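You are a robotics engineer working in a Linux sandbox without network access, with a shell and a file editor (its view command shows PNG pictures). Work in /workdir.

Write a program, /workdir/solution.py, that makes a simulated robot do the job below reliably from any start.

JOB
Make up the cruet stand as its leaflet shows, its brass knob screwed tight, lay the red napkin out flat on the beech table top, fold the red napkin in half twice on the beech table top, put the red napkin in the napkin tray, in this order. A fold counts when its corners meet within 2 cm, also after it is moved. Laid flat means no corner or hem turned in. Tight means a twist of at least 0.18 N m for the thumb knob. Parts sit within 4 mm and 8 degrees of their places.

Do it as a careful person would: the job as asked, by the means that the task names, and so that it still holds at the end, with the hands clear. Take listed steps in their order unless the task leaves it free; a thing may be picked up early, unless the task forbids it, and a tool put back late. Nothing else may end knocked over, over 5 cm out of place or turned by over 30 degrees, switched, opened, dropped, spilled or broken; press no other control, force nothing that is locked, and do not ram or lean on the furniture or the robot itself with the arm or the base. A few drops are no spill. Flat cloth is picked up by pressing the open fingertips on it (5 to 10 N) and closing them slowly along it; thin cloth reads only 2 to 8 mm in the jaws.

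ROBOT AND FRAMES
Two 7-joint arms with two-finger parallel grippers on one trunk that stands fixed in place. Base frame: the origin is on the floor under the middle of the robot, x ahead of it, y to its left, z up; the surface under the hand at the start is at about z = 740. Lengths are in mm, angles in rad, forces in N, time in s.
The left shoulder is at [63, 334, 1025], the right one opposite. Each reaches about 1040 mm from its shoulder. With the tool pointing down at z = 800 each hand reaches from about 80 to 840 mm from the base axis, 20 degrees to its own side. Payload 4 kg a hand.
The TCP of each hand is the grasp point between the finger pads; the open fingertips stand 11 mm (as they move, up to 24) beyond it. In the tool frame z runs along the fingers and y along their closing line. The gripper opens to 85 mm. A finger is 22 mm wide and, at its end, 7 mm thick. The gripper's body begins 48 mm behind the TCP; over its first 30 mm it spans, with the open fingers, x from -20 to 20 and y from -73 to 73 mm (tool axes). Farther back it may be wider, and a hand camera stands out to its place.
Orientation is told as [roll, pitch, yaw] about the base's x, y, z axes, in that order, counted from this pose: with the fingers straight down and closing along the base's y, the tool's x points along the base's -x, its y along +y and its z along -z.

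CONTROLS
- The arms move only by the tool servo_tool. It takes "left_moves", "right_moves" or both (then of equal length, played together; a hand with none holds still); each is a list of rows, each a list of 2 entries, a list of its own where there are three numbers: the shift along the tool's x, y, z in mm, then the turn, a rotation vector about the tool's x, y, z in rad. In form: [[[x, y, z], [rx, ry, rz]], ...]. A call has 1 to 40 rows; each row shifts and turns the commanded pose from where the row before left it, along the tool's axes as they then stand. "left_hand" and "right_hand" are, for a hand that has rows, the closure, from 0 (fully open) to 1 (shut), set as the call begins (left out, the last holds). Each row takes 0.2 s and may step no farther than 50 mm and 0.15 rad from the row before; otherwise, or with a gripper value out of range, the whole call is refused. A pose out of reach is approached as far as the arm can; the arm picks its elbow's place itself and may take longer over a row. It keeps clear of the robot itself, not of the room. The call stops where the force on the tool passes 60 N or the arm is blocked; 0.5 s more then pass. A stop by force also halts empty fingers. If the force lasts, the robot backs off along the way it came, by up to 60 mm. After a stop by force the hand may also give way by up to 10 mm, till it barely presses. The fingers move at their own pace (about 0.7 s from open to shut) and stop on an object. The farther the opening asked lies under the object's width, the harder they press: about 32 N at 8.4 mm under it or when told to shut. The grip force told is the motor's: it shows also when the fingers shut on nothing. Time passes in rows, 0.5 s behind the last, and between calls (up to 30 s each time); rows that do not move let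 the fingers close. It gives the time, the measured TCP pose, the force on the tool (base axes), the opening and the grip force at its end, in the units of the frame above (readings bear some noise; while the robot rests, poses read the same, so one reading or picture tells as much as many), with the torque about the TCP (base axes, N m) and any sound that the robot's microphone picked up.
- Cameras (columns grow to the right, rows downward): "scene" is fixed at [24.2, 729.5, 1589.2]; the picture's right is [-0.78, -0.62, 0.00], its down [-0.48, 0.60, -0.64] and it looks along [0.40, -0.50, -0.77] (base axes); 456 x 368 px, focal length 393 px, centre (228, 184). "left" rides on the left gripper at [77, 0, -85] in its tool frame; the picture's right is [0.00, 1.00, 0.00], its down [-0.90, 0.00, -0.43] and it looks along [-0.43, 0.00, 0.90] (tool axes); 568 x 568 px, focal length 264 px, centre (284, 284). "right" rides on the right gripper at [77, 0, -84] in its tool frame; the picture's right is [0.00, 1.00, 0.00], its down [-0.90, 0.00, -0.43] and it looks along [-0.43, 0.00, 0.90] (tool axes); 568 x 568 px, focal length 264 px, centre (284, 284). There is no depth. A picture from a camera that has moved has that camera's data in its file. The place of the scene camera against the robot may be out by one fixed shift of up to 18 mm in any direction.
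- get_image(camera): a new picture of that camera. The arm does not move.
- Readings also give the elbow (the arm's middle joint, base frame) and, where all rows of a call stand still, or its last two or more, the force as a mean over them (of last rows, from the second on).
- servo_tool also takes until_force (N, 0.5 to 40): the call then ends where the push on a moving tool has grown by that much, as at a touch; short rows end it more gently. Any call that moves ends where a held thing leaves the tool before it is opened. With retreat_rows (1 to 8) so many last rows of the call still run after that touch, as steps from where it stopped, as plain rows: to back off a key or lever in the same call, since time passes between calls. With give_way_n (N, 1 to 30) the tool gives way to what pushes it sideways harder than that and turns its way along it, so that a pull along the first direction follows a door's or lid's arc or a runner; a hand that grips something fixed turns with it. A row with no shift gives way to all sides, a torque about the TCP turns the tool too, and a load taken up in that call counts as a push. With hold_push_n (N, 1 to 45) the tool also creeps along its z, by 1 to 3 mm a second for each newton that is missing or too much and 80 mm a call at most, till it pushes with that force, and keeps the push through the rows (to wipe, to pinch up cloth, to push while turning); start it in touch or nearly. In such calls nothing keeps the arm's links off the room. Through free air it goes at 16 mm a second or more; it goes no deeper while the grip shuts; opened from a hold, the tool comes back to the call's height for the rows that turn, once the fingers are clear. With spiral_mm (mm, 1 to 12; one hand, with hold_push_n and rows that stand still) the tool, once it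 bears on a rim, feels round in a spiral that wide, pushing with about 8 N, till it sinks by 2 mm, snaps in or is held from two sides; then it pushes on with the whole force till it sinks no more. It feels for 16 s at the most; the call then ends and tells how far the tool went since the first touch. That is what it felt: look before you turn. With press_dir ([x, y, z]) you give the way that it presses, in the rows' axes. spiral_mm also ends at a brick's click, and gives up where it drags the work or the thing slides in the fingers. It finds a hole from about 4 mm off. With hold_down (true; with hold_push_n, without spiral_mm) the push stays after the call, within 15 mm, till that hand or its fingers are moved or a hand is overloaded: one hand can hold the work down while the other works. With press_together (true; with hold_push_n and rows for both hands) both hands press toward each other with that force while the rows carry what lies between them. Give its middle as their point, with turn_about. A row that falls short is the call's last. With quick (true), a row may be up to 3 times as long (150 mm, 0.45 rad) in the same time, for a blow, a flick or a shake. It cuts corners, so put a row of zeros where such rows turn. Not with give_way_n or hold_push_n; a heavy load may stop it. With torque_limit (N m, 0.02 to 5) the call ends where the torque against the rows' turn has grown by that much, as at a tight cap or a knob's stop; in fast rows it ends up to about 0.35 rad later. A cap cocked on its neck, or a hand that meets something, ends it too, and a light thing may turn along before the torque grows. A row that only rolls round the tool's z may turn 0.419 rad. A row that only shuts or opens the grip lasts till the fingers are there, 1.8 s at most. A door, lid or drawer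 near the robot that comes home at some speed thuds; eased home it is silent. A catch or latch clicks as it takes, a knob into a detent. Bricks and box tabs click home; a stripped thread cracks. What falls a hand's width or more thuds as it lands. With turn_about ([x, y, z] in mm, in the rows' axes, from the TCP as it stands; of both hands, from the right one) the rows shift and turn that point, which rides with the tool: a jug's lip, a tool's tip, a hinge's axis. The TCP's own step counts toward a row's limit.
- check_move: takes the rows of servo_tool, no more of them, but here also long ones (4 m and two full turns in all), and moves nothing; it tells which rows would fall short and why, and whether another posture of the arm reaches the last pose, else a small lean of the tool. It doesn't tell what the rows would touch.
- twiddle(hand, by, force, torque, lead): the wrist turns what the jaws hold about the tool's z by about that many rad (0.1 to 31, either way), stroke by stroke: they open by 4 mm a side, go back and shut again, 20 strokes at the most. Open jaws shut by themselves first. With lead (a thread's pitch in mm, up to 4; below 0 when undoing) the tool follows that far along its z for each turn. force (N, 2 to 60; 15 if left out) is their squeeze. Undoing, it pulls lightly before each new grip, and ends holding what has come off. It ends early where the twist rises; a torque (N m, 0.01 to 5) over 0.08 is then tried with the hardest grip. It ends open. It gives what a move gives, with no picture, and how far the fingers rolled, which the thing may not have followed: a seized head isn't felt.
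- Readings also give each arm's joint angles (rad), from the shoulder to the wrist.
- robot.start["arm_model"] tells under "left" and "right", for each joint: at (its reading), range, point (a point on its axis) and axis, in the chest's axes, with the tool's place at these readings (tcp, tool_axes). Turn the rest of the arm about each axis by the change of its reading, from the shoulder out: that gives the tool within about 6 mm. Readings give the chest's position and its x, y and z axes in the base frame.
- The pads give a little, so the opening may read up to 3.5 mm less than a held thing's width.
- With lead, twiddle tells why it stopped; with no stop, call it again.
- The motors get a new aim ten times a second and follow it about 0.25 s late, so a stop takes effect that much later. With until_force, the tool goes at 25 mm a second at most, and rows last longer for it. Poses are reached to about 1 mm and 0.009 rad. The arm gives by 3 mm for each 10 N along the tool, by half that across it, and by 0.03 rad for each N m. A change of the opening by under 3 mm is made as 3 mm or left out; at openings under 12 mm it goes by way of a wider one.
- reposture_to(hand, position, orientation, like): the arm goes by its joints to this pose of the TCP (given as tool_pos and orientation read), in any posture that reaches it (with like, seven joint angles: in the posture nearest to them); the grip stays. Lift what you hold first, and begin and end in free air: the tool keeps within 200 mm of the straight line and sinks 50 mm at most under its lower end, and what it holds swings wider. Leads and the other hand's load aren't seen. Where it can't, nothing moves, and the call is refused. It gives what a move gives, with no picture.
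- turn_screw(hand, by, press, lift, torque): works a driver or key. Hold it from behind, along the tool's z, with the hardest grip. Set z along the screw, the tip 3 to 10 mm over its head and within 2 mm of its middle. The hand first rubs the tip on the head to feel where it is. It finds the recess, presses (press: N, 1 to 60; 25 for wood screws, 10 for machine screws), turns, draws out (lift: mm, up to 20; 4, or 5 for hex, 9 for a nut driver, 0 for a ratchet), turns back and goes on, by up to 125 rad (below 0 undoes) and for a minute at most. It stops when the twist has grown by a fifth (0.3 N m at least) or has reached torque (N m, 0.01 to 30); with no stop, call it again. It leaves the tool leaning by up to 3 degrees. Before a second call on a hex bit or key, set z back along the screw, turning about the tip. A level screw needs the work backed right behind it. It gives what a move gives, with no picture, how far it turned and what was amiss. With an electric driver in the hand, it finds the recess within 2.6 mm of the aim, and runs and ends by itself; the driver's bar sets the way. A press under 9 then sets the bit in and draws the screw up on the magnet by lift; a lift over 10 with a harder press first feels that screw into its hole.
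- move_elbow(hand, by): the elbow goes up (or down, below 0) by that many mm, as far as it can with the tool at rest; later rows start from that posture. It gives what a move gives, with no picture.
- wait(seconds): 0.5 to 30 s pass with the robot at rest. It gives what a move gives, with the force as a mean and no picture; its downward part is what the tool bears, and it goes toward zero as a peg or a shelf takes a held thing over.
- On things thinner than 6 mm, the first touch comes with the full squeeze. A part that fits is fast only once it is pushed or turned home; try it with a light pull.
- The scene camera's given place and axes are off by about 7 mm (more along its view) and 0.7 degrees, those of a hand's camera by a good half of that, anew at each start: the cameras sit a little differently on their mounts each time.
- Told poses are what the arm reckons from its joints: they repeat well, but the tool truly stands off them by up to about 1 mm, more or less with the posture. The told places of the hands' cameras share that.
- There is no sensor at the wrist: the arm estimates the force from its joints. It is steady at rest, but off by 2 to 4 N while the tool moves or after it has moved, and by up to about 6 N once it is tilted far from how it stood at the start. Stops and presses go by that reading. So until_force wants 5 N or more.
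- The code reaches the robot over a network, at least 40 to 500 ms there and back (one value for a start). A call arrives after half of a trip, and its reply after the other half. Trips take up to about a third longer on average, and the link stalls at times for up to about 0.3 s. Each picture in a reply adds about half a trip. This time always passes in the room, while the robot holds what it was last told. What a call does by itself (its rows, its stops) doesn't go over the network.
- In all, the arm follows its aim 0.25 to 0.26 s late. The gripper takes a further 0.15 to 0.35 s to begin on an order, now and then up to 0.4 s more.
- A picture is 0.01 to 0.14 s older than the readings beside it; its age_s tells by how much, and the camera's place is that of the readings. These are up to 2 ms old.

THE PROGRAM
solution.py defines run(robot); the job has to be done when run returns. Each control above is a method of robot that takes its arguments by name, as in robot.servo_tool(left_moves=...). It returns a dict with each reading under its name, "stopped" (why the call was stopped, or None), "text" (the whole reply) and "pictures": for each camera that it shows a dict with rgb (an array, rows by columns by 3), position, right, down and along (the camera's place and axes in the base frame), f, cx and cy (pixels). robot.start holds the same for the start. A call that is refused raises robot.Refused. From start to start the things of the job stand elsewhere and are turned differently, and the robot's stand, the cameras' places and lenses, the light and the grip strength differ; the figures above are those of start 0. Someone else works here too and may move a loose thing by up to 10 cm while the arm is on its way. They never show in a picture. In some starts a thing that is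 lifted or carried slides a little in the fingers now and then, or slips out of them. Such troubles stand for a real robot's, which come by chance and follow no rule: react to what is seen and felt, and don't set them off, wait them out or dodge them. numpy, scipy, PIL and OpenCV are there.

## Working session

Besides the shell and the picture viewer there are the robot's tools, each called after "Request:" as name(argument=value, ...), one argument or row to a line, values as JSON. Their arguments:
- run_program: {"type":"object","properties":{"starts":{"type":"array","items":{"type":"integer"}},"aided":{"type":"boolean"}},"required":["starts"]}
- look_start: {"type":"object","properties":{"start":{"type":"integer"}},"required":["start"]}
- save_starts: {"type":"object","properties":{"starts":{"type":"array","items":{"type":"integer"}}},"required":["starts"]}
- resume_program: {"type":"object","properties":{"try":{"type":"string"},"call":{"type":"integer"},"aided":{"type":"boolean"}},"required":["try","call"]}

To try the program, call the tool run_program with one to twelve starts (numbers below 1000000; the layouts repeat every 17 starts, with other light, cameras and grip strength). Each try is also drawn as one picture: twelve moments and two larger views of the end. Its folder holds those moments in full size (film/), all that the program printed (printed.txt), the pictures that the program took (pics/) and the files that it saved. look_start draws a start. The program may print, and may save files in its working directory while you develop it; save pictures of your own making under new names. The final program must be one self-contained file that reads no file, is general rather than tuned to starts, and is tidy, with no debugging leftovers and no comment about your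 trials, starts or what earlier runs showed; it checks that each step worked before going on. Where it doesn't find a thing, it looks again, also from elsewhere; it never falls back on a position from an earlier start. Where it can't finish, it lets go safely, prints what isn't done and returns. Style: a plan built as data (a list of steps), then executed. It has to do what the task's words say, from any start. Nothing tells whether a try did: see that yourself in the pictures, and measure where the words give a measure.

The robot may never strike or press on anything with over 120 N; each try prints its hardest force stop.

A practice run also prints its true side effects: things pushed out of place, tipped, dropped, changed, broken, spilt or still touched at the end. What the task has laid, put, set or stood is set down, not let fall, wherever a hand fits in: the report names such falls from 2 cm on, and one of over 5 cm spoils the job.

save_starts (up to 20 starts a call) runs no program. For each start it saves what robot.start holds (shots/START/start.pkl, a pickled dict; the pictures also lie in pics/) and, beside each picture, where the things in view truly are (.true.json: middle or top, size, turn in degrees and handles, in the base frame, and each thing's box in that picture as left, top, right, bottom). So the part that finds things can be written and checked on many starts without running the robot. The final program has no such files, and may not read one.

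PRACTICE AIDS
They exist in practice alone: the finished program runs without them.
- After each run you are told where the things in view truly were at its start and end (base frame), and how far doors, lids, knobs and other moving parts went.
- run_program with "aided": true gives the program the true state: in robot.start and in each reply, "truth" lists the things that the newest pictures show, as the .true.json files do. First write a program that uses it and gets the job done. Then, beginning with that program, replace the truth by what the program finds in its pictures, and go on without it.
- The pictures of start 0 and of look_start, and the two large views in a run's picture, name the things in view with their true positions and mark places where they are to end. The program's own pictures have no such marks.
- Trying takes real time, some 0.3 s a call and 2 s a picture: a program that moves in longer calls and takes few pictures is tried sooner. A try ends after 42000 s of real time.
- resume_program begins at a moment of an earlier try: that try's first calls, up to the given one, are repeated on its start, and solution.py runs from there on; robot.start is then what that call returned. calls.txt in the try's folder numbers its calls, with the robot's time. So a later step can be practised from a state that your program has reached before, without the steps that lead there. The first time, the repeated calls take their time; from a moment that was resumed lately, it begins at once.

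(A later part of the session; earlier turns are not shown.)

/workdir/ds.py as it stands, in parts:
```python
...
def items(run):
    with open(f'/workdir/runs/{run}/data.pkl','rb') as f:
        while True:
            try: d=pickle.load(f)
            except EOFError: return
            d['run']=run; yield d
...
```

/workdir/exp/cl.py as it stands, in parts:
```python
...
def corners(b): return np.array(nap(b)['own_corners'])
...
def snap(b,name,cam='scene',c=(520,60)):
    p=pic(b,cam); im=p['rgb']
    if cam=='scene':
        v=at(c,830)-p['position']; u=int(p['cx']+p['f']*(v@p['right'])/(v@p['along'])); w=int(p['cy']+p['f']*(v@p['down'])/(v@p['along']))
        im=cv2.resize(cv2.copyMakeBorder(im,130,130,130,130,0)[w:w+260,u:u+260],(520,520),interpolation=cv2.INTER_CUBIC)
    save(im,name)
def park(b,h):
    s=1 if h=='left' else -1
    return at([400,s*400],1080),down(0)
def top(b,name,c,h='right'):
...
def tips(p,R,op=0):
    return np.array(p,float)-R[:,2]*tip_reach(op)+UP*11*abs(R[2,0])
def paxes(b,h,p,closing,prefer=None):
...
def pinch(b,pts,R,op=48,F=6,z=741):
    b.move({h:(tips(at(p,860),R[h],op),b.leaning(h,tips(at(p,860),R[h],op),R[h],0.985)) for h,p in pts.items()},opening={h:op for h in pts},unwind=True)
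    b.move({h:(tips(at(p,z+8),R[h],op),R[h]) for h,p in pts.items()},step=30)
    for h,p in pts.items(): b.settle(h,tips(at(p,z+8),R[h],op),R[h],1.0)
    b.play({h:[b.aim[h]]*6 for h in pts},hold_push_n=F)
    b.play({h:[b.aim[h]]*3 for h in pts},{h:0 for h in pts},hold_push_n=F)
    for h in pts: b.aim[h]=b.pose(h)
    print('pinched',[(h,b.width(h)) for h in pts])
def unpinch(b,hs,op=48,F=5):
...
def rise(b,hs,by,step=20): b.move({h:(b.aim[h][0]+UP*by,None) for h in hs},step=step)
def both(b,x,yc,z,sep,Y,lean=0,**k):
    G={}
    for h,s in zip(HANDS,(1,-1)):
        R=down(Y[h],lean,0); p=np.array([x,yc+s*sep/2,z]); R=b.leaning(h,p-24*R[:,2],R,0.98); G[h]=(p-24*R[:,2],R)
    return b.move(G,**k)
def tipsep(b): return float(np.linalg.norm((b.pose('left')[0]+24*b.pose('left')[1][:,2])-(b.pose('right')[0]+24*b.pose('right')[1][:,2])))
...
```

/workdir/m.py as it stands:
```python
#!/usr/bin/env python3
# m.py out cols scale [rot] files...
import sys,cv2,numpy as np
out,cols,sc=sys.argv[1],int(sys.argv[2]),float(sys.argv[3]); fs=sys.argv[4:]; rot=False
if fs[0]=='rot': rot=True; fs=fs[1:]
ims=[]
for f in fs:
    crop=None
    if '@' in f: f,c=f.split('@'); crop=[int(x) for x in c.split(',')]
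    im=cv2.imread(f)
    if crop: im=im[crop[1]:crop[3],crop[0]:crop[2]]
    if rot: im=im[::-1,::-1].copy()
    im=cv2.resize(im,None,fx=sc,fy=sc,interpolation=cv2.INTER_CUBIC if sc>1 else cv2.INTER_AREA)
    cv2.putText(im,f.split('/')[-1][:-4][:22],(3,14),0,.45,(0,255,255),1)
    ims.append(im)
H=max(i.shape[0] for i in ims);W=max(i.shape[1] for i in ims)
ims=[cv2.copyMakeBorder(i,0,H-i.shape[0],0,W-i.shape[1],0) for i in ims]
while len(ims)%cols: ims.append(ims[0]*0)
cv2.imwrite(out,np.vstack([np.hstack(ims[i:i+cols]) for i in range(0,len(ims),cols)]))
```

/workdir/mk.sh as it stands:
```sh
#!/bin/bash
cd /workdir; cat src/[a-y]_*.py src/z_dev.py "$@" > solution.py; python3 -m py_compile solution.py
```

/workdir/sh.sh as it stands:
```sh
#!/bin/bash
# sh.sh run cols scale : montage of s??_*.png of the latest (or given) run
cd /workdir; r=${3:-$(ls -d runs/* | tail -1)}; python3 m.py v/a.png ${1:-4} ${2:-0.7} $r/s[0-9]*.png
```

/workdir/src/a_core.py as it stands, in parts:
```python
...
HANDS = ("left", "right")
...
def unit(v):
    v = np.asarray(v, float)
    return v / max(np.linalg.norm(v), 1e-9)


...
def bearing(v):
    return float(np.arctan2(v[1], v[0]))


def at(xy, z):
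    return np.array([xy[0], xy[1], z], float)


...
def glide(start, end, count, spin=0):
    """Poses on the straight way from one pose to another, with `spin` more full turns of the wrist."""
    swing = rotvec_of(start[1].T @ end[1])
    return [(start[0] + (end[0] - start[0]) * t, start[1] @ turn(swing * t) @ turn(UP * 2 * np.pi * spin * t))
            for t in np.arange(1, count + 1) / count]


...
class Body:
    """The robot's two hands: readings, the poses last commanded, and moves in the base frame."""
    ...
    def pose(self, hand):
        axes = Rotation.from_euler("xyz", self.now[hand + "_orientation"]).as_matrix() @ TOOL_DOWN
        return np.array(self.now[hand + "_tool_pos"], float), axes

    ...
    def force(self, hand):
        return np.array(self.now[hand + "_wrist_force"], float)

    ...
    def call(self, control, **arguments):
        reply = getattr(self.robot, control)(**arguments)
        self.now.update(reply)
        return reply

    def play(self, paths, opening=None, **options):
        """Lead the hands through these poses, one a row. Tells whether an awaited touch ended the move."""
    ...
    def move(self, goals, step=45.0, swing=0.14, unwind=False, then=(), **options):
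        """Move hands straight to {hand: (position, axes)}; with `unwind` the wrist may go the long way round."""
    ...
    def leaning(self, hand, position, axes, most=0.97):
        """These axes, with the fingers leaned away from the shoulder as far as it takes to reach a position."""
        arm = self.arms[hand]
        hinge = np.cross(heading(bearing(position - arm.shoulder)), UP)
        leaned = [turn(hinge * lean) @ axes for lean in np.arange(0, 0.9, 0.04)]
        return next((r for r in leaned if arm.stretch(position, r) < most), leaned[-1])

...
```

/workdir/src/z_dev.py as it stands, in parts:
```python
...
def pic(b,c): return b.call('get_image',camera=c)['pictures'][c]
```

```bash
cd /workdir && ./sh.sh; r=$(ls -d runs/* | tail -1); grep -v "pic " $r/log.txt | sed -n 3,24p | cut -c1-260
```

```text
#3 204.2 servo R1 [490.1, 70.4, 1074.6] [-0.0, 0.0, -0.0] q[0.7, 0.4, 1.7, 2.2] F[-1, 0, 0] w84.8 g0.1  [1s] 
#5 210.9 servo L23 [377.4, 194.0, 879.5] [-0.0, 0.0, -3.12] q[2.1, -0.1, 0.7, -0.3] F[0, 0, 0] w47.5 g0.1 R23 [379.7, -30.3, 882.0] [-0.0, -0.01, -3.13] q[1.8, -0.1, 0.9, -0.6] F[0, 0, 0] w47.9 g0.0  [4s] 
#6 212.5 servo L4 [377.5, 193.8, 768.0] [-0.0, -0.0, -3.12] q[2.2, -0.3, 0.4, -0.1] F[0, 0, 0] w47.5 g0.1 R4 [379.0, -30.5, 771.5] [0.0, -0.01, -3.13] q[1.9, -0.1, 0.6, -0.6] F[-2, 0, -1] w47.9 g0.1  [2s] 
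#7 213.4 servo L1 [376.3, 193.3, 769.7] [0.0, 0.01, -3.13] q[2.2, -0.3, 0.4, -0.1] F[0, 0, -1] w47.5 g0.0  [2s] 
#8 214.4 servo R1 [379.9, -31.0, 770.7] [0.0, 0.0, -3.13] q[1.9, -0.1, 0.6, -0.6] F[-1, 0, -1] w47.9 g0.1  [1s] 
#9 216.4 servo L6 [377.0, 193.1, 762.6] [0.0, 0.01, -3.13] q[2.2, -0.3, 0.3, -0.1] F[-1, 0, 7] w47.9 g0.8 R6 [379.4, -30.9, 762.4] [0.0, 0.0, -3.13] q[1.9, -0.1, 0.5, -0.6] F[-2, -3, 7] w47.9 g0.9  [5s] 
#10 222.5 servo L3 [378.2, 191.6, 770.8] [0.0, 0.01, -3.13] q[2.2, -0.3, 0.4, -0.1] F[2, -3, 6] w2.3 g32.3 R3 [379.9, -29.4, 765.3] [0.0, 0.0, -3.13] q[1.9, -0.1, 0.6, -0.6] F[-1, 2, 5] w2.3 g4.7  [27s] 
#12 225.3 servo L7 [419.4, 177.0, 921.4] [-0.0, -0.0, -3.14] q[1.9, -0.1, 0.9, -0.3] F[1, 0, -1] w1.7 g31.6 R7 [418.4, -37.1, 922.5] [0.0, 0.01, 3.14] q[1.7, -0.1, 1.0, -0.6] F[0, 1, 0] w2.3 g5.1  [12s] 
#13 227.7 servo L8 [561.4, 175.7, 1108.8] [0.0, -0.01, 3.14] q[0.9, -0.2, 1.7, -0.2] F[0, 1, 0] w1.7 g32.2 R8 [561.2, -35.9, 1107.6] [0.0, -0.0, 3.14] q[0.6, -0.1, 1.8, -0.5] F[1, -1, -1] w2.3 g4.4  [10s] 
#15 229.5 servo L5 [559.9, 179.8, 1108.0] [0.01, -0.01, 3.13] q[1.0, -0.2, 1.7, -0.2] F[0, -2, -1] w2.0 g32.2 R5 [560.2, -40.4, 1108.3] [-0.0, -0.0, -3.14] q[0.6, -0.1, 1.8, -0.5] F[-1, 0, 0] w2.3 g5.1 stopped in row 2 (right hand): the force on the tool chang
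#17 232.3 servo L7 [725.8, 177.8, 1083.8] [0.05, 0.24, -3.13] q[0.6, -0.3, 1.6, -0.1] F[0, 0, -1] w1.7 g31.8 R7 [723.4, -38.6, 1081.5] [-0.15, 0.32, 3.12] q[0.5, -0.1, 1.4, -0.4] F[0, 1, 1] w2.3 g4.7  [11s] 
#19 234.8 servo L6 [638.9, 174.4, 1004.5] [-0.01, -0.0, -3.14] q[0.9, -0.2, 1.5, -0.2] F[0, 0, 0] w1.7 g31.7 R6 [640.2, -35.2, 1003.3] [0.0, 0.0, 3.14] q[0.5, -0.1, 1.7, -0.4] F[0, -1, 0] w2.3 g4.1  [10s] 
#20 238.0 servo L12 [479.2, 175.0, 834.0] [-0.01, 0.0, -3.14] q[1.8, -0.2, 0.8, -0.1] F[1, 0, 0] w1.7 g32.3 R12 [480.6, -34.9, 833.5] [0.0, 0.0, 3.14] q[1.6, -0.1, 0.9, -0.5] F[0, -1, 1] w2.3 g4.6  [16s] 
#21 239.7 servo L5 [400.2, 175.4, 788.9] [-0.01, 0.0, -3.14] q[2.1, -0.3, 0.5, -0.2] F[0, 0, 0] w1.7 g31.6 R5 [400.1, -35.6, 789.4] [0.0, 0.0, 3.14] q[1.8, -0.1, 0.6, -0.6] F[-1, 1, -1] w2.3 g4.7  [8s] 
#22 241.5 servo L5 [359.6, 175.4, 773.6] [-0.01, 0.0, -3.14] q[2.2, -0.3, 0.4, -0.2] F[0, 0, 0] w1.7 g31.7 R5 [360.7, -35.4, 773.2] [0.0, 0.0, 3.14] q[1.9, -0.1, 0.5, -0.6] F[-1, -1, -2] w2.3 g4.8  [8s] 
#24 243.7 servo L5 [360.2, 175.9, 768.8] [-0.0, 0.0, -3.14] q[2.2, -0.3, 0.4, -0.2] F[0, 0, 2] w1.7 g31.9 R5 [360.4, -35.4, 765.3] [0.0, 0.0, 3.14] q[1.9, -0.1, 0.5, -0.6] F[-2, 1, 5] w2.3 g4.5  [10s] 
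#25 245.7 servo L3 [360.3, 175.7, 763.7] [-0.01, 0.0, 3.14] q[2.2, -0.3, 0.3, -0.2] F[0, 1, 0] w48.8 g0.1 R3 [360.8, -35.1, 762.5] [0.0, -0.01, 3.14] q[1.9, -0.1, 0.5, -0.6] F[-2, -1, 6] w47.9 g0.4  [7s] 
#27 247.5 servo L3 [360.4, 176.2, 824.5] [-0.0, 0.0, 3.14] q[2.2, -0.2, 0.5, -0.2] F[-1, 1, 0] w48.8 g0.0 R3 [360.3, -35.7, 821.1] [0.0, -0.01, 3.14] q[1.9, -0.1, 0.7, -0.7] F[0, -1, -2] w47.9 g0.1  [3s] 
#28 248.9 servo L3 [359.9, 176.4, 931.2] [-0.0, 0.0, 3.14] q[2.0, -0.1, 0.9, -0.4] F[0, 1, 0] w48.8 g0.1 R3 [359.2, -35.5, 928.6] [0.0, -0.0, 3.14] q[1.8, -0.1, 1.0, -0.7] F[1, 0, 0] w47.9 g0.0  [1s] 
#29 254.2 servo L23 [398.4, 401.1, 1080.2] [-0.0, -0.0, 0.0] q[1.7, -0.1, 1.4, -2.8] F[0, 0, -1] w48.8 g0.1  [4s] 
#30 259.6 servo R23 [487.9, 69.9, 1072.4] [-0.0, -0.0, 0.0] q[0.7, 0.3, 1.7, 2.2] F[0, 0, -1] w84.8 g0.1  [4s] 
```

View /workdir/v/a.png

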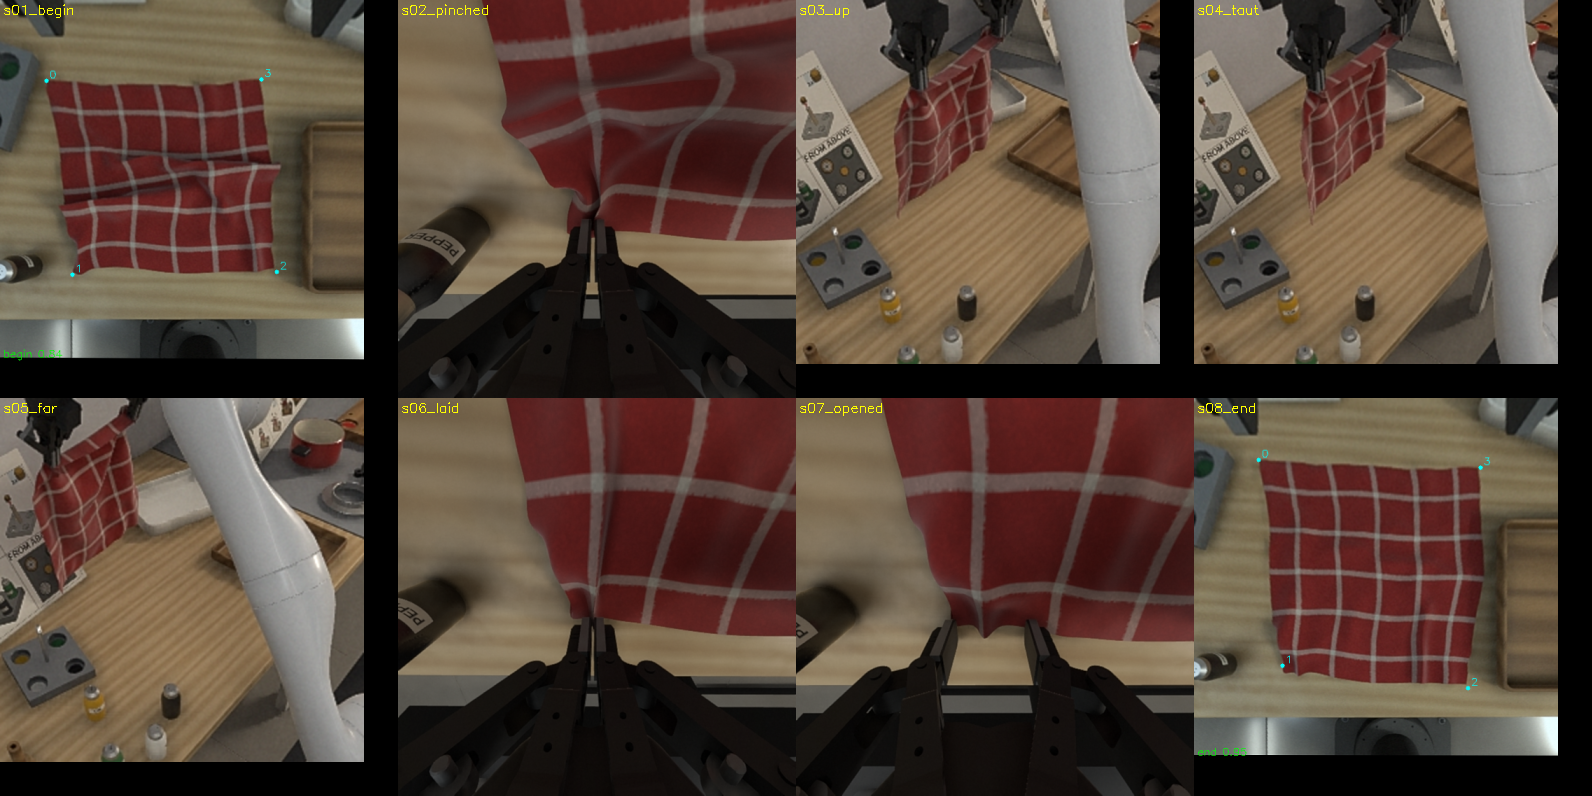

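```bash
cd /workdir && cat >> exp/cl.py <<'EOF'
def stroke(b,pts,ways,R,F=5,op=0,rows=8):
    b.move({h:(tips(at(p,860),R[h],op),b.leaning(h,tips(at(p,860),R[h],op),R[h],0.985)) for h,p in pts.items()},opening={h:op for h in pts},unwind=True)
    b.move({h:(tips(at(p,749),R[h],op),R[h]) for h,p in pts.items()},step=30)
    b.play({h:[b.aim[h]]*6 for h in pts},hold_push_n=F)
    for h in pts: b.aim[h]=b.pose(h)
    b.play({h:glide(b.aim[h],(b.aim[h][0]+ways[h],b.aim[h][1]),rows) for h in pts},hold_push_n=F)
    for h in pts: b.aim[h]=b.pose(h)
EOF
sed -i "s/^    print('pinched'/    b.play({h:[b.aim[h]] for h in pts},{h:0 for h in pts})\n    print('pinched'/" exp/cl.py
cat > exp/f1.py <<'EOF'
def run(robot):
    b=Body(robot); c=(500,70); pic(b,'right'); C=corners(b)
    e=unit(at(C[1]-C[2],0)); n=np.array([e[1],-e[0],0])
    pts={'left':C[1]-e*12+n*14,'right':C[2]+e*14+n*14}
    R={h:paxes(b,h,pts[h],bearing(e),np.pi) for h in HANDS}
    stroke(b,pts,{'left':e*35-n*15,'right':-e*35},R); snap(b,'stroked','left'); snap(b,'stroked','right')
    rise(b,HANDS,60)
    C=top(b,'smooth',c)
    ml,mr=(C[0]+C[1])/2,(C[2]+C[3])/2; e=unit(at(ml-mr,0)); n=np.array([e[1],-e[0],0])
    pts={'left':ml-e*20,'right':mr+e*20}
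    R={'left':paxes(b,'left',pts['left'],bearing(n),-np.pi/2),'right':paxes(b,'right',pts['right'],bearing(n),np.pi/2)}
    Y={'left':-np.pi/2,'right':np.pi/2}
    pinch(b,pts,R); snap(b,'pinched','left')
    sep=tipsep(b); yc=70
    both(b,510,yc,830,sep-6,Y,step=20); snap(b,'half')
    both(b,510,yc,930,sep-6,Y,step=20); snap(b,'up'); snap(b,'up','left'); print(corners(b))
    both(b,420,yc,910,sep-6,Y,step=20); both(b,480,yc,850,sep-6,Y,step=20); both(b,570,yc,775,sep-6,Y,step=20); both(b,620,yc,752,sep-6,Y,step=10); snap(b,'laid')
    b.play({h:[b.aim[h]] for h in HANDS},{h:40 for h in HANDS}); snap(b,'opened','left')
    rise(b,HANDS,60)
    top(b,'fold1',c)
EOF
./mk.sh exp/cl.py exp/f1.py
```

```text
(no output)
```

Request:
resume_program(
  try="024_start0",
  call=31,
  aided=true,
)

```text
start 0: the program crashed; ended at 73 s after 2 calls; force stops 0; side effects: none; picture: runs/025_start0/film.png
truly, at the start (base frame, mm): cruet stand middle [625.0, 358.0, 803.0], turned -108.0 degrees; handle post middle [487.0, 543.0, 796.0], turned -90.0 degrees; salt shaker middle [344.0, 370.0, 778.0], turned -42.0 degrees; pepper shaker middle [376.0, 288.0, 778.0], turned 62.0 degrees; sesame oil cruet middle [481.0, 378.0, 784.0], turned -110.0 degrees; rice vinegar cruet middle [376.0, 443.0, 784.0], turned -11.0 degrees; thumb knob middle [441.0, 585.0, 751.0], turned -153.0 degrees; red napkin middle [765.0, -213.0, 770.0], its own corners [[749.0, -84.0, 759.0], [663.0, -251.0, 756.0], [801.0, -341.0, 757.0], [862.0, -172.0, 757.0]], 32% lying open; beech table top top [648.0, 100.0, 740.0], turned -90.0 degrees; napkin tray top [458.0, -220.0, 745.0], turned -90.0 degrees; napkin tray middle [458.0, -220.0, 754.0], turned -90.0 degrees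; peg board middle [457.0, 543.0, 755.0], turned -90.0 degrees; leaflet middle [848.0, 332.0, 873.0], turned -89.0 degrees
truly, at the end (base frame, mm): cruet stand middle [625.0, 358.0, 803.0], turned -108.0 degrees; handle post middle [487.0, 543.0, 796.0], turned -90.0 degrees; salt shaker middle [344.0, 370.0, 778.0], turned -42.0 degrees; pepper shaker middle [376.0, 288.0, 778.0], turned 62.0 degrees; sesame oil cruet middle [481.0, 378.0, 784.0], turned -110.0 degrees; rice vinegar cruet middle [376.0, 443.0, 784.0], turned -11.0 degrees; thumb knob middle [441.0, 585.0, 751.0], turned -153.0 degrees; red napkin middle [586.0, 25.0, 746.0], its own corners [[652.0, 218.0, 745.0], [547.0, -53.0, 741.0], [538.0, -149.0, 746.0], [488.0, 92.0, 741.0]], 63% lying open; beech table top top [648.0, 100.0, 740.0], turned -90.0 degrees; napkin tray top [458.0, -220.0, 745.0], turned -90.0 degrees; napkin tray middle [458.0, -220.0, 754.0], turned -90.0 degrees; linen basket middle [764.0, -214.0, 758.0], turned -111.0 degrees; splash collar middle [423.0, -515.0, 753.0], turned -90.0 degrees; leaflet middle [848.0, 332.0, 873.0], turned -89.0 degrees
Traceback (most recent call last):
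  File "solution.py", line 1526, in run
    stroke(b,pts,{'left':e*35-n*15,'right':-e*35},R); snap(b,'stroked','left'); snap(b,'stroked','right')
    ~~~~~~^^^^^^^^^^^^^^^^^^^^^^^^^^^^^^^^^^^^^^^^^^
  File "solution.py", line 1515, in stroke
    b.move({h:(tips(at(p,860),R[h],op),b.leaning(h,tips(at(p,860),R[h],op),R[h],0.985)) for h,p in pts.items()},opening={h:op for h in pts},unwind=True)
    ~~~~~~^^^^^^^^^^^^^^^^^^^^^^^^^^^^^^^^^^^^^^^^^^^^^^^^^^^^^^^^^^^^^^^^^^^^^^^^^^^^^^^^^^^^^^^^^^^^^^^^^^^^^^^^^^^^^^^^^^^^^^^^^^^^^^^^^^^^^^^^^^^^^^
  File "solution.py", line 232, in move
    return self.play({h: glide(self.aim[h], g, count, spins[h]) for h, g in goals.items()}, **options)
           ~~~~~~~~~^^^^^^^^^^^^^^^^^^^^^^^^^^^^^^^^^^^^^^^^^^^^^^^^^^^^^^^^^^^^^^^^^^^^^^^^^^^^^^^^^^
  File "solution.py", line 190, in play
    raise OutOfReach(f"the {hand} hand cannot reach {np.round(aim_p)}")
<run_path>.OutOfReach: the left hand cannot reach [560. -66. 884.]
```

```bash
cd /workdir && ./sh.sh 4 0.65; r=$(ls -d runs/* | tail -1); tail -2 $r/calls.txt
```

```text
32 70.5 s get_image
33 72.7 s servo_tool[ WARN:0@0.007] global loadsave.cpp:275 findDecoder imread_('runs/025_start0/s[0-9]*.png'): can't open/read file: check file path/integrity
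Traceback (most recent call last):
  File "/workdir/m.py", line 13, in <module>
    im=cv2.resize(im,None,fx=sc,fy=sc,interpolation=cv2.INTER_CUBIC if sc>1 else cv2.INTER_AREA)
cv2.error: OpenCV(4.12.0) /io/opencv/modules/imgproc/src/resize.cpp:4208: error: (-215:Assertion failed) !ssize.empty() in function 'resize'
```

View /workdir/v/a.png

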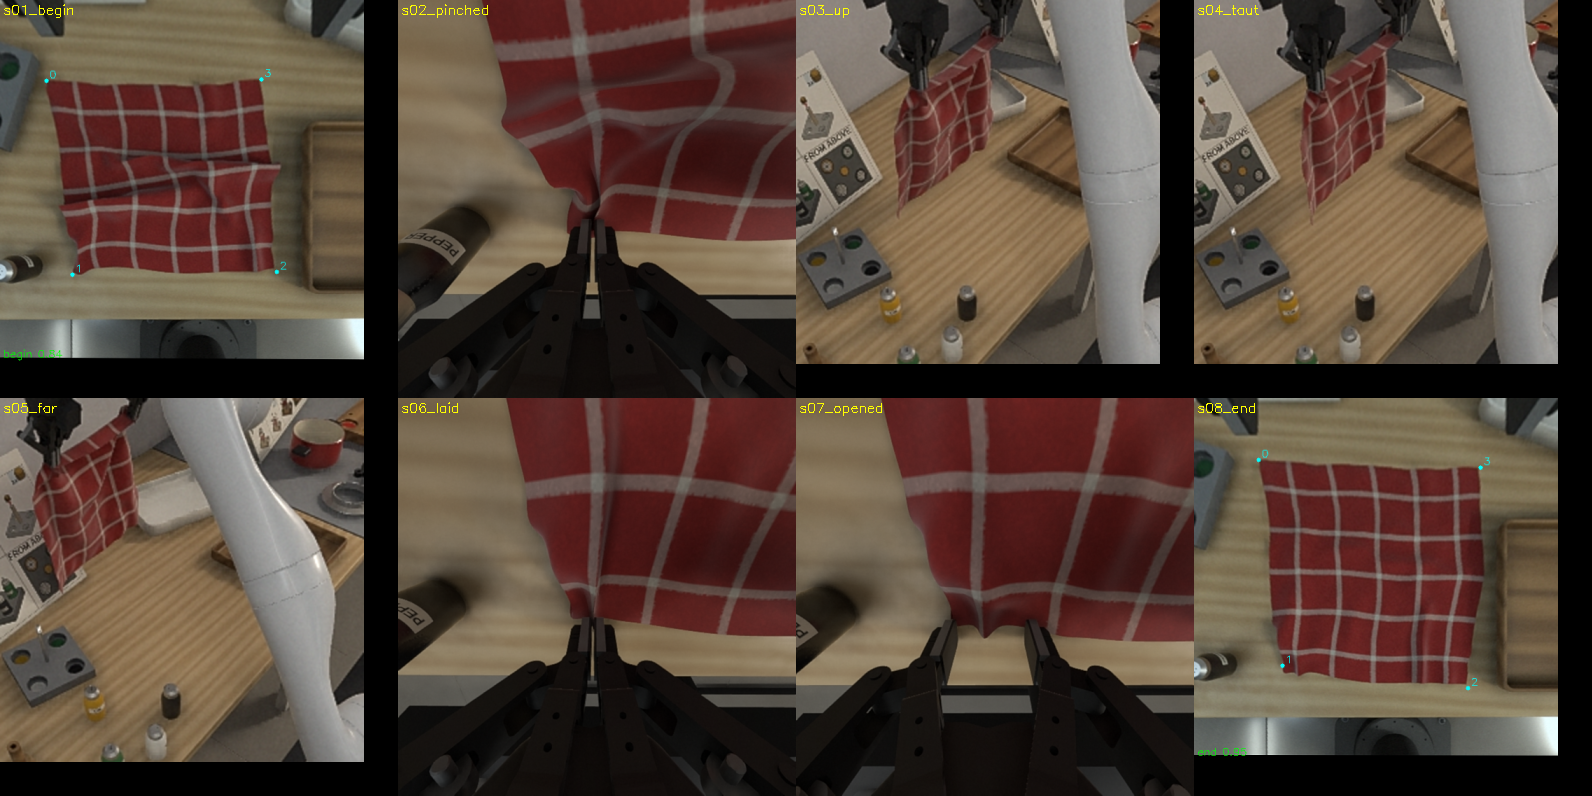

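Request:
resume_program(
  try="024_start0",
  call=113,
  aided=true,
)

```text
start 0: the program ran to its end; ended at 336 s after 36 calls; force stops 0; side effects: none; picture: runs/026_start0/film.png
truly, at the start (base frame, mm): cruet stand middle [625.0, 358.0, 803.0], turned -108.0 degrees; handle post middle [487.0, 543.0, 796.0], turned -90.0 degrees; salt shaker middle [344.0, 370.0, 778.0], turned -42.0 degrees; pepper shaker middle [376.0, 288.0, 778.0], turned 62.0 degrees; sesame oil cruet middle [481.0, 378.0, 784.0], turned -110.0 degrees; rice vinegar cruet middle [376.0, 443.0, 784.0], turned -11.0 degrees; thumb knob middle [441.0, 585.0, 751.0], turned -153.0 degrees; red napkin middle [765.0, -213.0, 770.0], its own corners [[749.0, -84.0, 759.0], [663.0, -251.0, 756.0], [801.0, -341.0, 757.0], [862.0, -172.0, 757.0]], 32% lying open; beech table top top [648.0, 100.0, 740.0], turned -90.0 degrees; napkin tray top [458.0, -220.0, 745.0], turned -90.0 degrees; napkin tray middle [458.0, -220.0, 754.0], turned -90.0 degrees; peg board middle [457.0, 543.0, 755.0], turned -90.0 degrees; leaflet middle [848.0, 332.0, 873.0], turned -89.0 degrees
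truly, at the end (base frame, mm): cruet stand middle [625.0, 358.0, 803.0], turned -108.0 degrees; handle post middle [487.0, 543.0, 796.0], turned -90.0 degrees; salt shaker middle [344.0, 370.0, 778.0], turned -42.0 degrees; pepper shaker middle [376.0, 288.0, 778.0], turned 62.0 degrees; sesame oil cruet middle [481.0, 378.0, 784.0], turned -110.0 degrees; rice vinegar cruet middle [376.0, 443.0, 784.0], turned -11.0 degrees; thumb knob middle [441.0, 585.0, 751.0], turned -153.0 degrees; red napkin middle [557.0, 70.0, 743.0], its own corners [[501.0, 247.0, 747.0], [472.0, 206.0, 754.0], [483.0, -99.0, 741.0], [489.0, -69.0, 741.0]], 56% lying open; beech table top top [648.0, 100.0, 740.0], turned -90.0 degrees; napkin tray top [458.0, -220.0, 745.0], turned -90.0 degrees; peg board middle [457.0, 543.0, 755.0], turned -90.0 degrees; napkin tray middle [458.0, -220.0, 754.0], turned -90.0 degrees
smooth call 12 open 0.97 [[662, 253, 741], [361, 230, 741], [332, -62, 741], [649, -60, 741]] sides [313, 301, 293, 317] diag [456, 408]
pinched [('left', 2.6), ('right', 2.0)]
[[513. 247. 803.]
 [510. 204. 781.]
 [515. -92. 789.]
 [529. -68. 788.]]
fold1 call 36 open 0.56 [[501, 247, 747], [472, 206, 754], [483, -99, 741], [489, -69, 741]] sides [316, 50, 305, 30] diag [346, 275]
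```

```bash
cd /workdir; ./sh.sh 4 0.65; r=$(ls -d runs/* | tail -1); tail -1 $r/calls.txt
```

```text
149 336.2 s get_image
```

View /workdir/v/a.png

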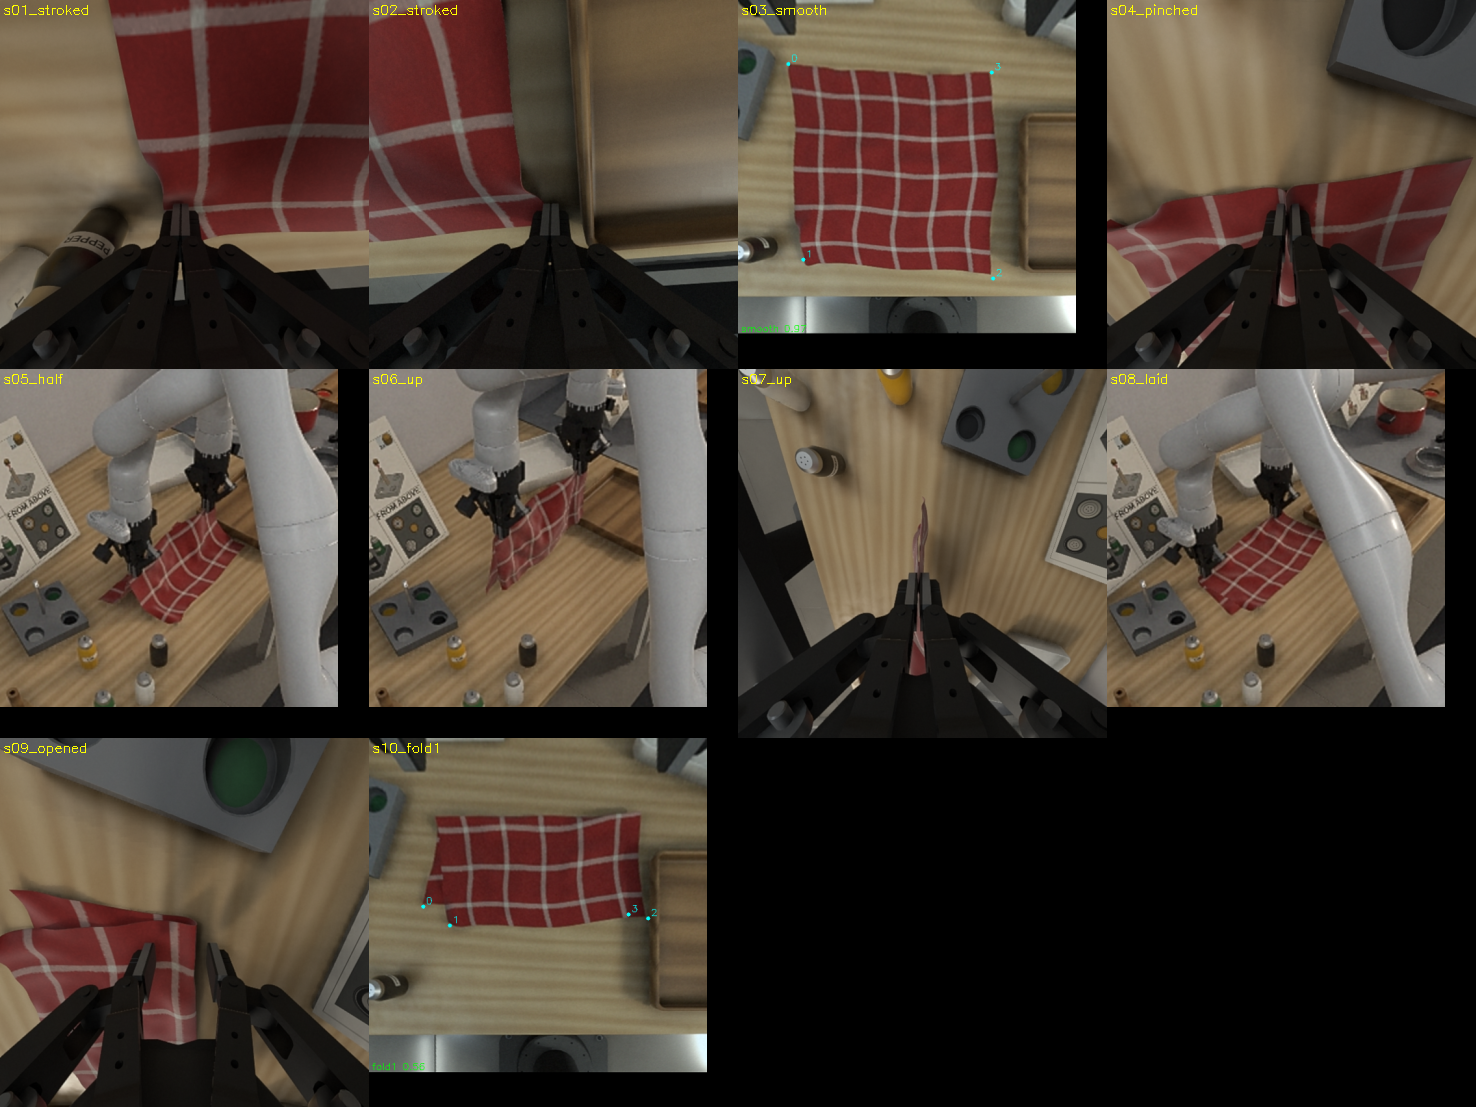

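```bash
cd /workdir && grep -v "pic " runs/026_start0/log.txt | sed -n 10,22p | cut -c1-215; cat > exp/f1.py <<'EOF'
def run(robot):
    b=Body(robot); c=(500,70)
    def show(n): pic(b,'scene'); print(n,b.now['time_s'],corners(b).astype(int).tolist())
    show('a')
    for i in range(3): b.call('wait',seconds=2); show('wait')
    b.call('wait',seconds=0.5)
    def shake(d,n):
        b.play({h:[(b.aim[h][0]+np.array(d)*s,b.aim[h][1]) for s in [1,1,-1,-1]*n+[0,0]] for h in HANDS})
    shake([0,20,0],3); show('yshake'); b.call('wait',seconds=1); show('w')
    shake([20,0,0],3); show('xshake'); b.call('wait',seconds=1); show('w'); snap(b,'x')
    s=tipsep(b); Y={'left':-np.pi/2,'right':np.pi/2}
    both(b,510,70,930,s+30,Y,step=5,until_force=6); print(s,tipsep(b)); show('taut'); snap(b,'x')
EOF
./mk.sh exp/cl.py exp/f1.py; sed -n 133,140p runs/026_start0/calls.txt
```

```text
#14 296.8 servo L4 [510.0, 220.8, 768.0] [-0.0, -0.0, -1.64] q[1.8, -0.3, 0.6, -1.5] F[-1, 1, 0] w48.5 g0.1 R4 [491.4, -40.3, 769.4] [0.0, -0.0, 1.51] q[1.6, -0.5, 0.8, -1.8] F[1, 0, 0] w47.9 g0.0  [2s] 
#15 297.7 servo L1 [510.3, 221.4, 769.2] [0.0, 0.0, -1.64] q[1.8, -0.3, 0.6, -1.5] F[-1, 1, 0] w48.5 g0.0  [1s] 
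#16 299.7 servo L6 [510.7, 221.8, 762.5] [0.0, 0.0, -1.64] q[1.8, -0.3, 0.6, -1.5] F[-2, 1, 7] w48.8 g1.1 R6 [491.3, -40.1, 762.3] [0.0, -0.0, 1.51] q[1.6, -0.6, 0.8, -1.8] F[-2, 0, 6] w48.5 g0.6  [4s] 
#17 305.9 servo L3 [511.9, 221.4, 765.3] [0.01, 0.0, -1.64] q[1.8, -0.3, 0.6, -1.5] F[0, 0, 6] w2.6 g3.6 R3 [492.3, -40.2, 765.1] [-0.0, -0.0, 1.5] q[1.6, -0.6, 0.8, -1.8] F[0, 0, 6] w2.0 g5.0  [17s] 
#18 306.8 servo L1 [511.9, 221.4, 765.3] [0.01, 0.0, -1.64] q[1.8, -0.3, 0.6, -1.5] F[0, 0, 6] w2.6 g3.7 R1 [492.3, -40.2, 765.1] [-0.0, -0.0, 1.5] q[1.6, -0.6, 0.8, -1.8] F[0, 0, 6] w2.0 g4.2  [3s] 
#20 309.0 servo L5 [508.5, 198.7, 851.1] [-0.0, -0.01, -1.57] q[1.7, -0.2, 0.9, -1.6] F[0, 1, -2] w2.0 g31.8 R5 [509.4, -59.1, 851.0] [0.01, 0.0, 1.57] q[1.5, -0.4, 1.0, -1.8] F[0, -2, 0] w2.0 g4.8  [6s] 
#22 311.6 servo L6 [510.9, 197.8, 953.9] [-0.0, 0.0, -1.57] q[1.6, -0.2, 1.1, -1.7] F[0, 1, -1] w2.0 g31.7 R6 [509.5, -57.9, 953.6] [0.0, -0.0, 1.57] q[1.4, -0.4, 1.3, -1.8] F[1, 0, 1] w2.0 g5.0  [6s] 
#25 314.2 servo L5 [420.0, 197.7, 933.9] [0.0, 0.0, -1.57] q[1.9, -0.1, 1.0, -1.8] F[0, 1, -1] w2.0 g31.5 R5 [420.2, -57.9, 934.2] [0.0, -0.0, 1.57] q[1.7, -0.3, 1.1, -1.9] F[0, 0, 1] w2.0 g4.6  [5s] 
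#26 315.9 servo L5 [480.5, 198.3, 873.3] [-0.0, 0.0, -1.57] q[1.8, -0.2, 0.9, -1.7] F[0, 1, 0] w2.0 g32.0 R5 [480.5, -57.2, 873.7] [0.0, -0.0, 1.57] q[1.6, -0.4, 1.0, -1.8] F[1, -1, 0] w2.0 g5.2  [6s] 
#27 317.9 servo L6 [570.5, 198.9, 798.1] [-0.0, 0.0, -1.57] q[1.5, -0.3, 0.8, -1.6] F[0, 1, 0] w2.0 g31.7 R6 [570.2, -58.2, 798.9] [0.0, -0.0, 1.57] q[1.3, -0.5, 1.0, -1.7] F[-1, 0, 1] w2.0 g4.9  [8s] 
#28 319.9 servo L6 [620.6, 199.3, 775.4] [-0.0, 0.0, -1.57] q[1.3, -0.3, 0.9, -1.6] F[0, 1, -1] w2.0 g31.3 R6 [620.4, -57.1, 776.7] [0.0, -0.0, 1.57] q[1.1, -0.5, 1.1, -1.7] F[-2, 0, 0] w2.0 g5.3  [7s] 
#30 321.9 servo L1 [620.3, 199.1, 775.7] [-0.0, 0.0, -1.57] q[1.4, -0.3, 0.9, -1.6] F[0, 1, -1] w39.9 g0.1 R1 [620.1, -57.3, 776.6] [-0.0, -0.0, 1.57] q[1.1, -0.5, 1.1, -1.7] F[-2, 0, 1] w39.9 g0.0  [5s] 
#32 323.7 servo L3 [619.9, 198.4, 836.8] [0.0, 0.0, -1.57] q[1.3, -0.3, 1.0, -1.6] F[0, 0, 0] w39.9 g0.0 R3 [620.0, -57.2, 836.1] [-0.0, -0.0, 1.57] q[1.1, -0.5, 1.2, -1.7] F[1, 0, -2] w39.9 g0.1  [1s] 
133 309.0 s servo_tool
134 309.3 s get_image
135 311.6 s servo_tool
136 311.8 s get_image
137 312.2 s get_image
138 314.2 s servo_tool
139 315.9 s servo_tool
140 317.9 s servo_tool
```

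Request:
resume_program(
  try="026_start0",
  call=137,
  aided=true,
)

```text
start 0: the program ran to its end; ended at 339 s after 20 calls; force stops 0; side effects: tt napkin is still touched; picture: runs/027_start0/film.png
truly, at the start (base frame, mm): cruet stand middle [625.0, 358.0, 803.0], turned -108.0 degrees; handle post middle [487.0, 543.0, 796.0], turned -90.0 degrees; salt shaker middle [344.0, 370.0, 778.0], turned -42.0 degrees; pepper shaker middle [376.0, 288.0, 778.0], turned 62.0 degrees; sesame oil cruet middle [481.0, 378.0, 784.0], turned -110.0 degrees; rice vinegar cruet middle [376.0, 443.0, 784.0], turned -11.0 degrees; thumb knob middle [441.0, 585.0, 751.0], turned -153.0 degrees; red napkin middle [765.0, -213.0, 770.0], its own corners [[749.0, -84.0, 759.0], [663.0, -251.0, 756.0], [801.0, -341.0, 757.0], [862.0, -172.0, 757.0]], 32% lying open; beech table top top [648.0, 100.0, 740.0], turned -90.0 degrees; napkin tray top [458.0, -220.0, 745.0], turned -90.0 degrees; napkin tray middle [458.0, -220.0, 754.0], turned -90.0 degrees; peg board middle [457.0, 543.0, 755.0], turned -90.0 degrees; leaflet middle [848.0, 332.0, 873.0], turned -89.0 degrees
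truly, at the end (base frame, mm): cruet stand middle [625.0, 358.0, 803.0], turned -108.0 degrees; handle post middle [487.0, 543.0, 796.0], turned -90.0 degrees; salt shaker middle [344.0, 370.0, 778.0], turned -42.0 degrees; pepper shaker middle [376.0, 288.0, 778.0], turned 62.0 degrees; sesame oil cruet middle [481.0, 378.0, 784.0], turned -110.0 degrees; rice vinegar cruet middle [376.0, 443.0, 784.0], turned -11.0 degrees; thumb knob middle [441.0, 585.0, 751.0], turned -153.0 degrees; red napkin middle [508.0, 70.0, 866.0], its own corners [[508.0, 248.0, 803.0], [504.0, 200.0, 786.0], [504.0, -94.0, 789.0], [523.0, -61.0, 793.0]], 9% lying open; beech table top top [648.0, 100.0, 740.0], turned -90.0 degrees; napkin tray top [458.0, -220.0, 745.0], turned -90.0 degrees; napkin tray middle [458.0, -220.0, 754.0], turned -90.0 degrees; linen basket middle [764.0, -214.0, 758.0], turned -111.0 degrees; leaflet middle [848.0, 332.0, 873.0], turned -89.0 degrees; peg board middle [457.0, 543.0, 755.0], turned -90.0 degrees
a 312.2 [[513, 247, 803], [510, 204, 781], [512, -92, 788], [529, -68, 788]]
wait 315.6 [[513, 247, 803], [510, 204, 781], [513, -92, 789], [529, -68, 789]]
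wait 318.7 [[513, 247, 803], [510, 204, 781], [513, -92, 789], [529, -68, 789]]
wait 321.9 [[513, 247, 803], [510, 204, 781], [513, -92, 788], [529, -68, 789]]
yshake 327.2 [[514, 247, 803], [510, 204, 781], [510, -91, 789], [529, -68, 789]]
w 329.3 [[513, 247, 803], [511, 204, 781], [511, -91, 789], [528, -68, 789]]
xshake 333.3 [[508, 248, 803], [505, 205, 781], [511, -92, 789], [527, -68, 788]]
w 335.5 [[517, 248, 803], [515, 204, 781], [508, -92, 789], [530, -68, 789]]
255.44859973872713 273.8085555488512
taut 338.0 [[510, 248, 803], [505, 200, 786], [503, -94, 789], [524, -61, 793]]
```

```bash
cd /workdir && ./sh.sh 4 1
```

```text
(no output)
```

View /workdir/v/a.png

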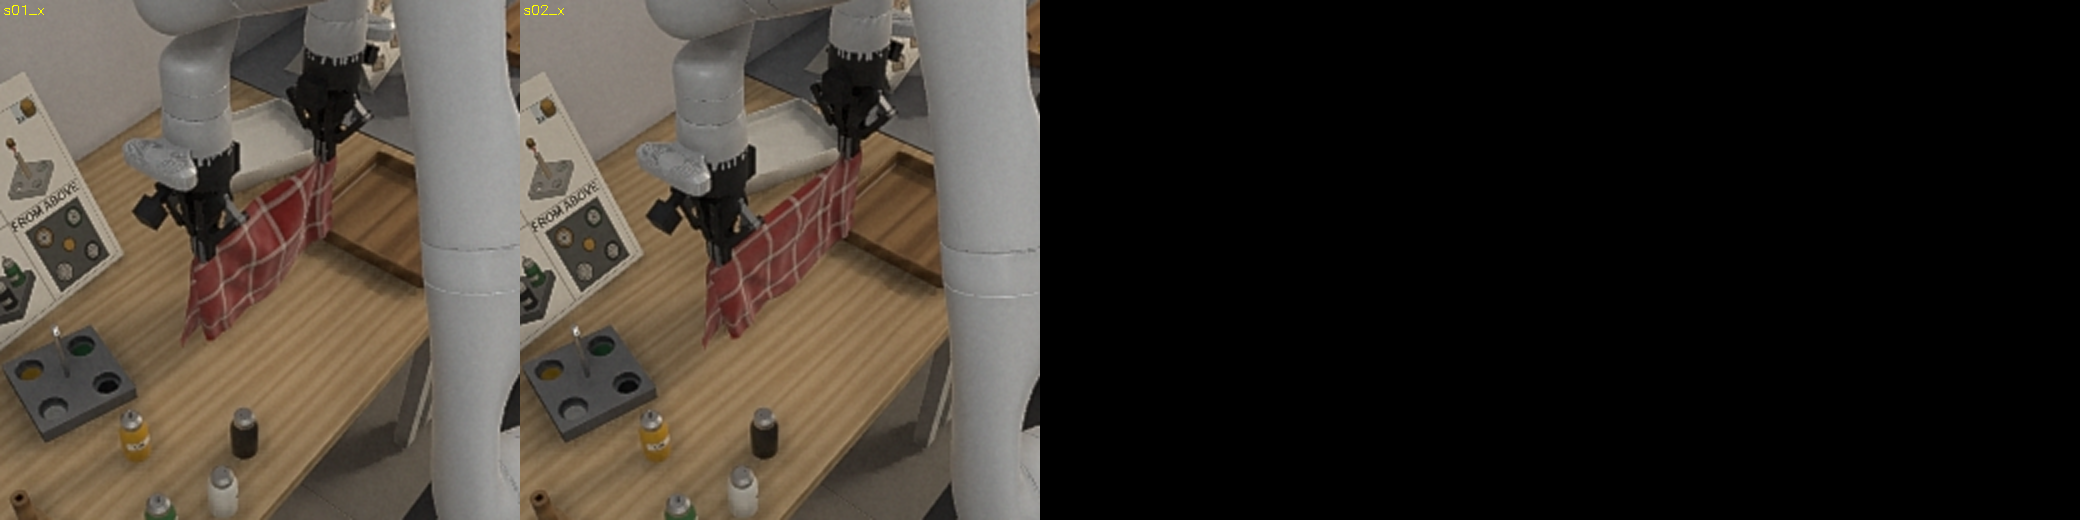

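```bash
cd /workdir && cat > exp/f1.py <<'EOF'
def run(robot):
    b=Body(robot); c=(500,80); pic(b,'right'); C=corners(b)
    for name,l,r,F in (('d13',1,3,5),('d02',0,2,5),('d13b',1,3,8)):
        e=unit(at(C[l]-C[r],0))
        pts={'left':C[l]-e*22,'right':C[r]+e*22}
        R={h:paxes(b,h,pts[h],np.pi/2,np.pi) for h in HANDS}
        b.move({'right':park(b,'right')})
        stroke(b,pts,{'left':e*22,'right':-e*22},R,F=F); pic(b,'scene'); C=corners(b); print('held',[int(np.linalg.norm(C[i]-C[i+2])) for i in (0,1)],b.force('left'),b.force('right'))
        rise(b,HANDS,60)
        C=top(b,name,c)
EOF
./mk.sh exp/cl.py exp/f1.py
```

```text
(no output)
```

Request:
resume_program(
  try="026_start0",
  call=125,
  aided=true,
)

```text
start 0: the program ran to its end; ended at 377 s after 34 calls; force stops 0; side effects: none; picture: runs/028_start0/film.png
truly, at the start (base frame, mm): cruet stand middle [625.0, 358.0, 803.0], turned -108.0 degrees; handle post middle [487.0, 543.0, 796.0], turned -90.0 degrees; salt shaker middle [344.0, 370.0, 778.0], turned -42.0 degrees; pepper shaker middle [376.0, 288.0, 778.0], turned 62.0 degrees; sesame oil cruet middle [481.0, 378.0, 784.0], turned -110.0 degrees; rice vinegar cruet middle [376.0, 443.0, 784.0], turned -11.0 degrees; thumb knob middle [441.0, 585.0, 751.0], turned -153.0 degrees; red napkin middle [765.0, -213.0, 770.0], its own corners [[749.0, -84.0, 759.0], [663.0, -251.0, 756.0], [801.0, -341.0, 757.0], [862.0, -172.0, 757.0]], 32% lying open; beech table top top [648.0, 100.0, 740.0], turned -90.0 degrees; napkin tray top [458.0, -220.0, 745.0], turned -90.0 degrees; napkin tray middle [458.0, -220.0, 754.0], turned -90.0 degrees; peg board middle [457.0, 543.0, 755.0], turned -90.0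 degrees; leaflet middle [848.0, 332.0, 873.0], turned -89.0 degrees
truly, at the end (base frame, mm): cruet stand middle [625.0, 358.0, 803.0], turned -108.0 degrees; handle post middle [487.0, 543.0, 796.0], turned -90.0 degrees; salt shaker middle [344.0, 370.0, 778.0], turned -42.0 degrees; pepper shaker middle [376.0, 288.0, 778.0], turned 62.0 degrees; sesame oil cruet middle [481.0, 378.0, 784.0], turned -110.0 degrees; rice vinegar cruet middle [376.0, 443.0, 784.0], turned -11.0 degrees; thumb knob middle [441.0, 585.0, 751.0], turned -153.0 degrees; red napkin middle [481.0, 111.0, 742.0], its own corners [[643.0, 271.0, 741.0], [328.0, 265.0, 748.0], [323.0, -37.0, 741.0], [641.0, -44.0, 741.0]], 97% lying open; beech table top top [648.0, 100.0, 740.0], turned -90.0 degrees; napkin tray top [458.0, -220.0, 745.0], turned -90.0 degrees; peg board middle [457.0, 543.0, 755.0], turned -90.0 degrees; napkin tray middle [458.0, -220.0, 754.0], turned -90.0 degrees
held [439, 441] [ 1.4 -1.6  4.7] [-1.2 -0.7  5.1]
d13 call 12 open 0.96 [[656, 245, 741], [360, 233, 741], [342, -59, 741], [659, -69, 741]] sides [314, 296, 292, 317] diag [437, 424]
held [478, 407] [-1.6 -0.3  5.1] [1.7 0.4 4.2]
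d02 call 23 open 0.94 [[671, 259, 741], [366, 237, 754], [339, -60, 741], [652, -57, 741]] sides [316, 306, 298, 313] diag [460, 410]
held [446, 451] [ 1.3 -0.4  5.4] [-2.1  1.9  8.9]
d13b call 34 open 0.97 [[643, 271, 741], [328, 265, 748], [323, -37, 741], [641, -44, 741]] sides [315, 315, 302, 318] diag [444, 439]
```

```bash
cd /workdir && r=$(ls -d runs/* | tail -1); python3 m.py v/a.png 5 0.9 runs/024_start0/s08*@40,50,480,450 runs/026_start0/s03*@40,50,480,450 $(for f in $r/s0*.png; do echo $f@30,50,470,450; done)
```

```text
[ WARN:0@0.006] global loadsave.cpp:275 findDecoder imread_('runs/024_start0/s08*'): can't open/read file: check file path/integrity
Traceback (most recent call last):
  File "/workdir/m.py", line 11, in <module>
    if crop: im=im[crop[1]:crop[3],crop[0]:crop[2]]
                ~~^^^^^^^^^^^^^^^^^^^^^^^^^^^^^^^^^
TypeError: 'NoneType' object is not subscriptable
```

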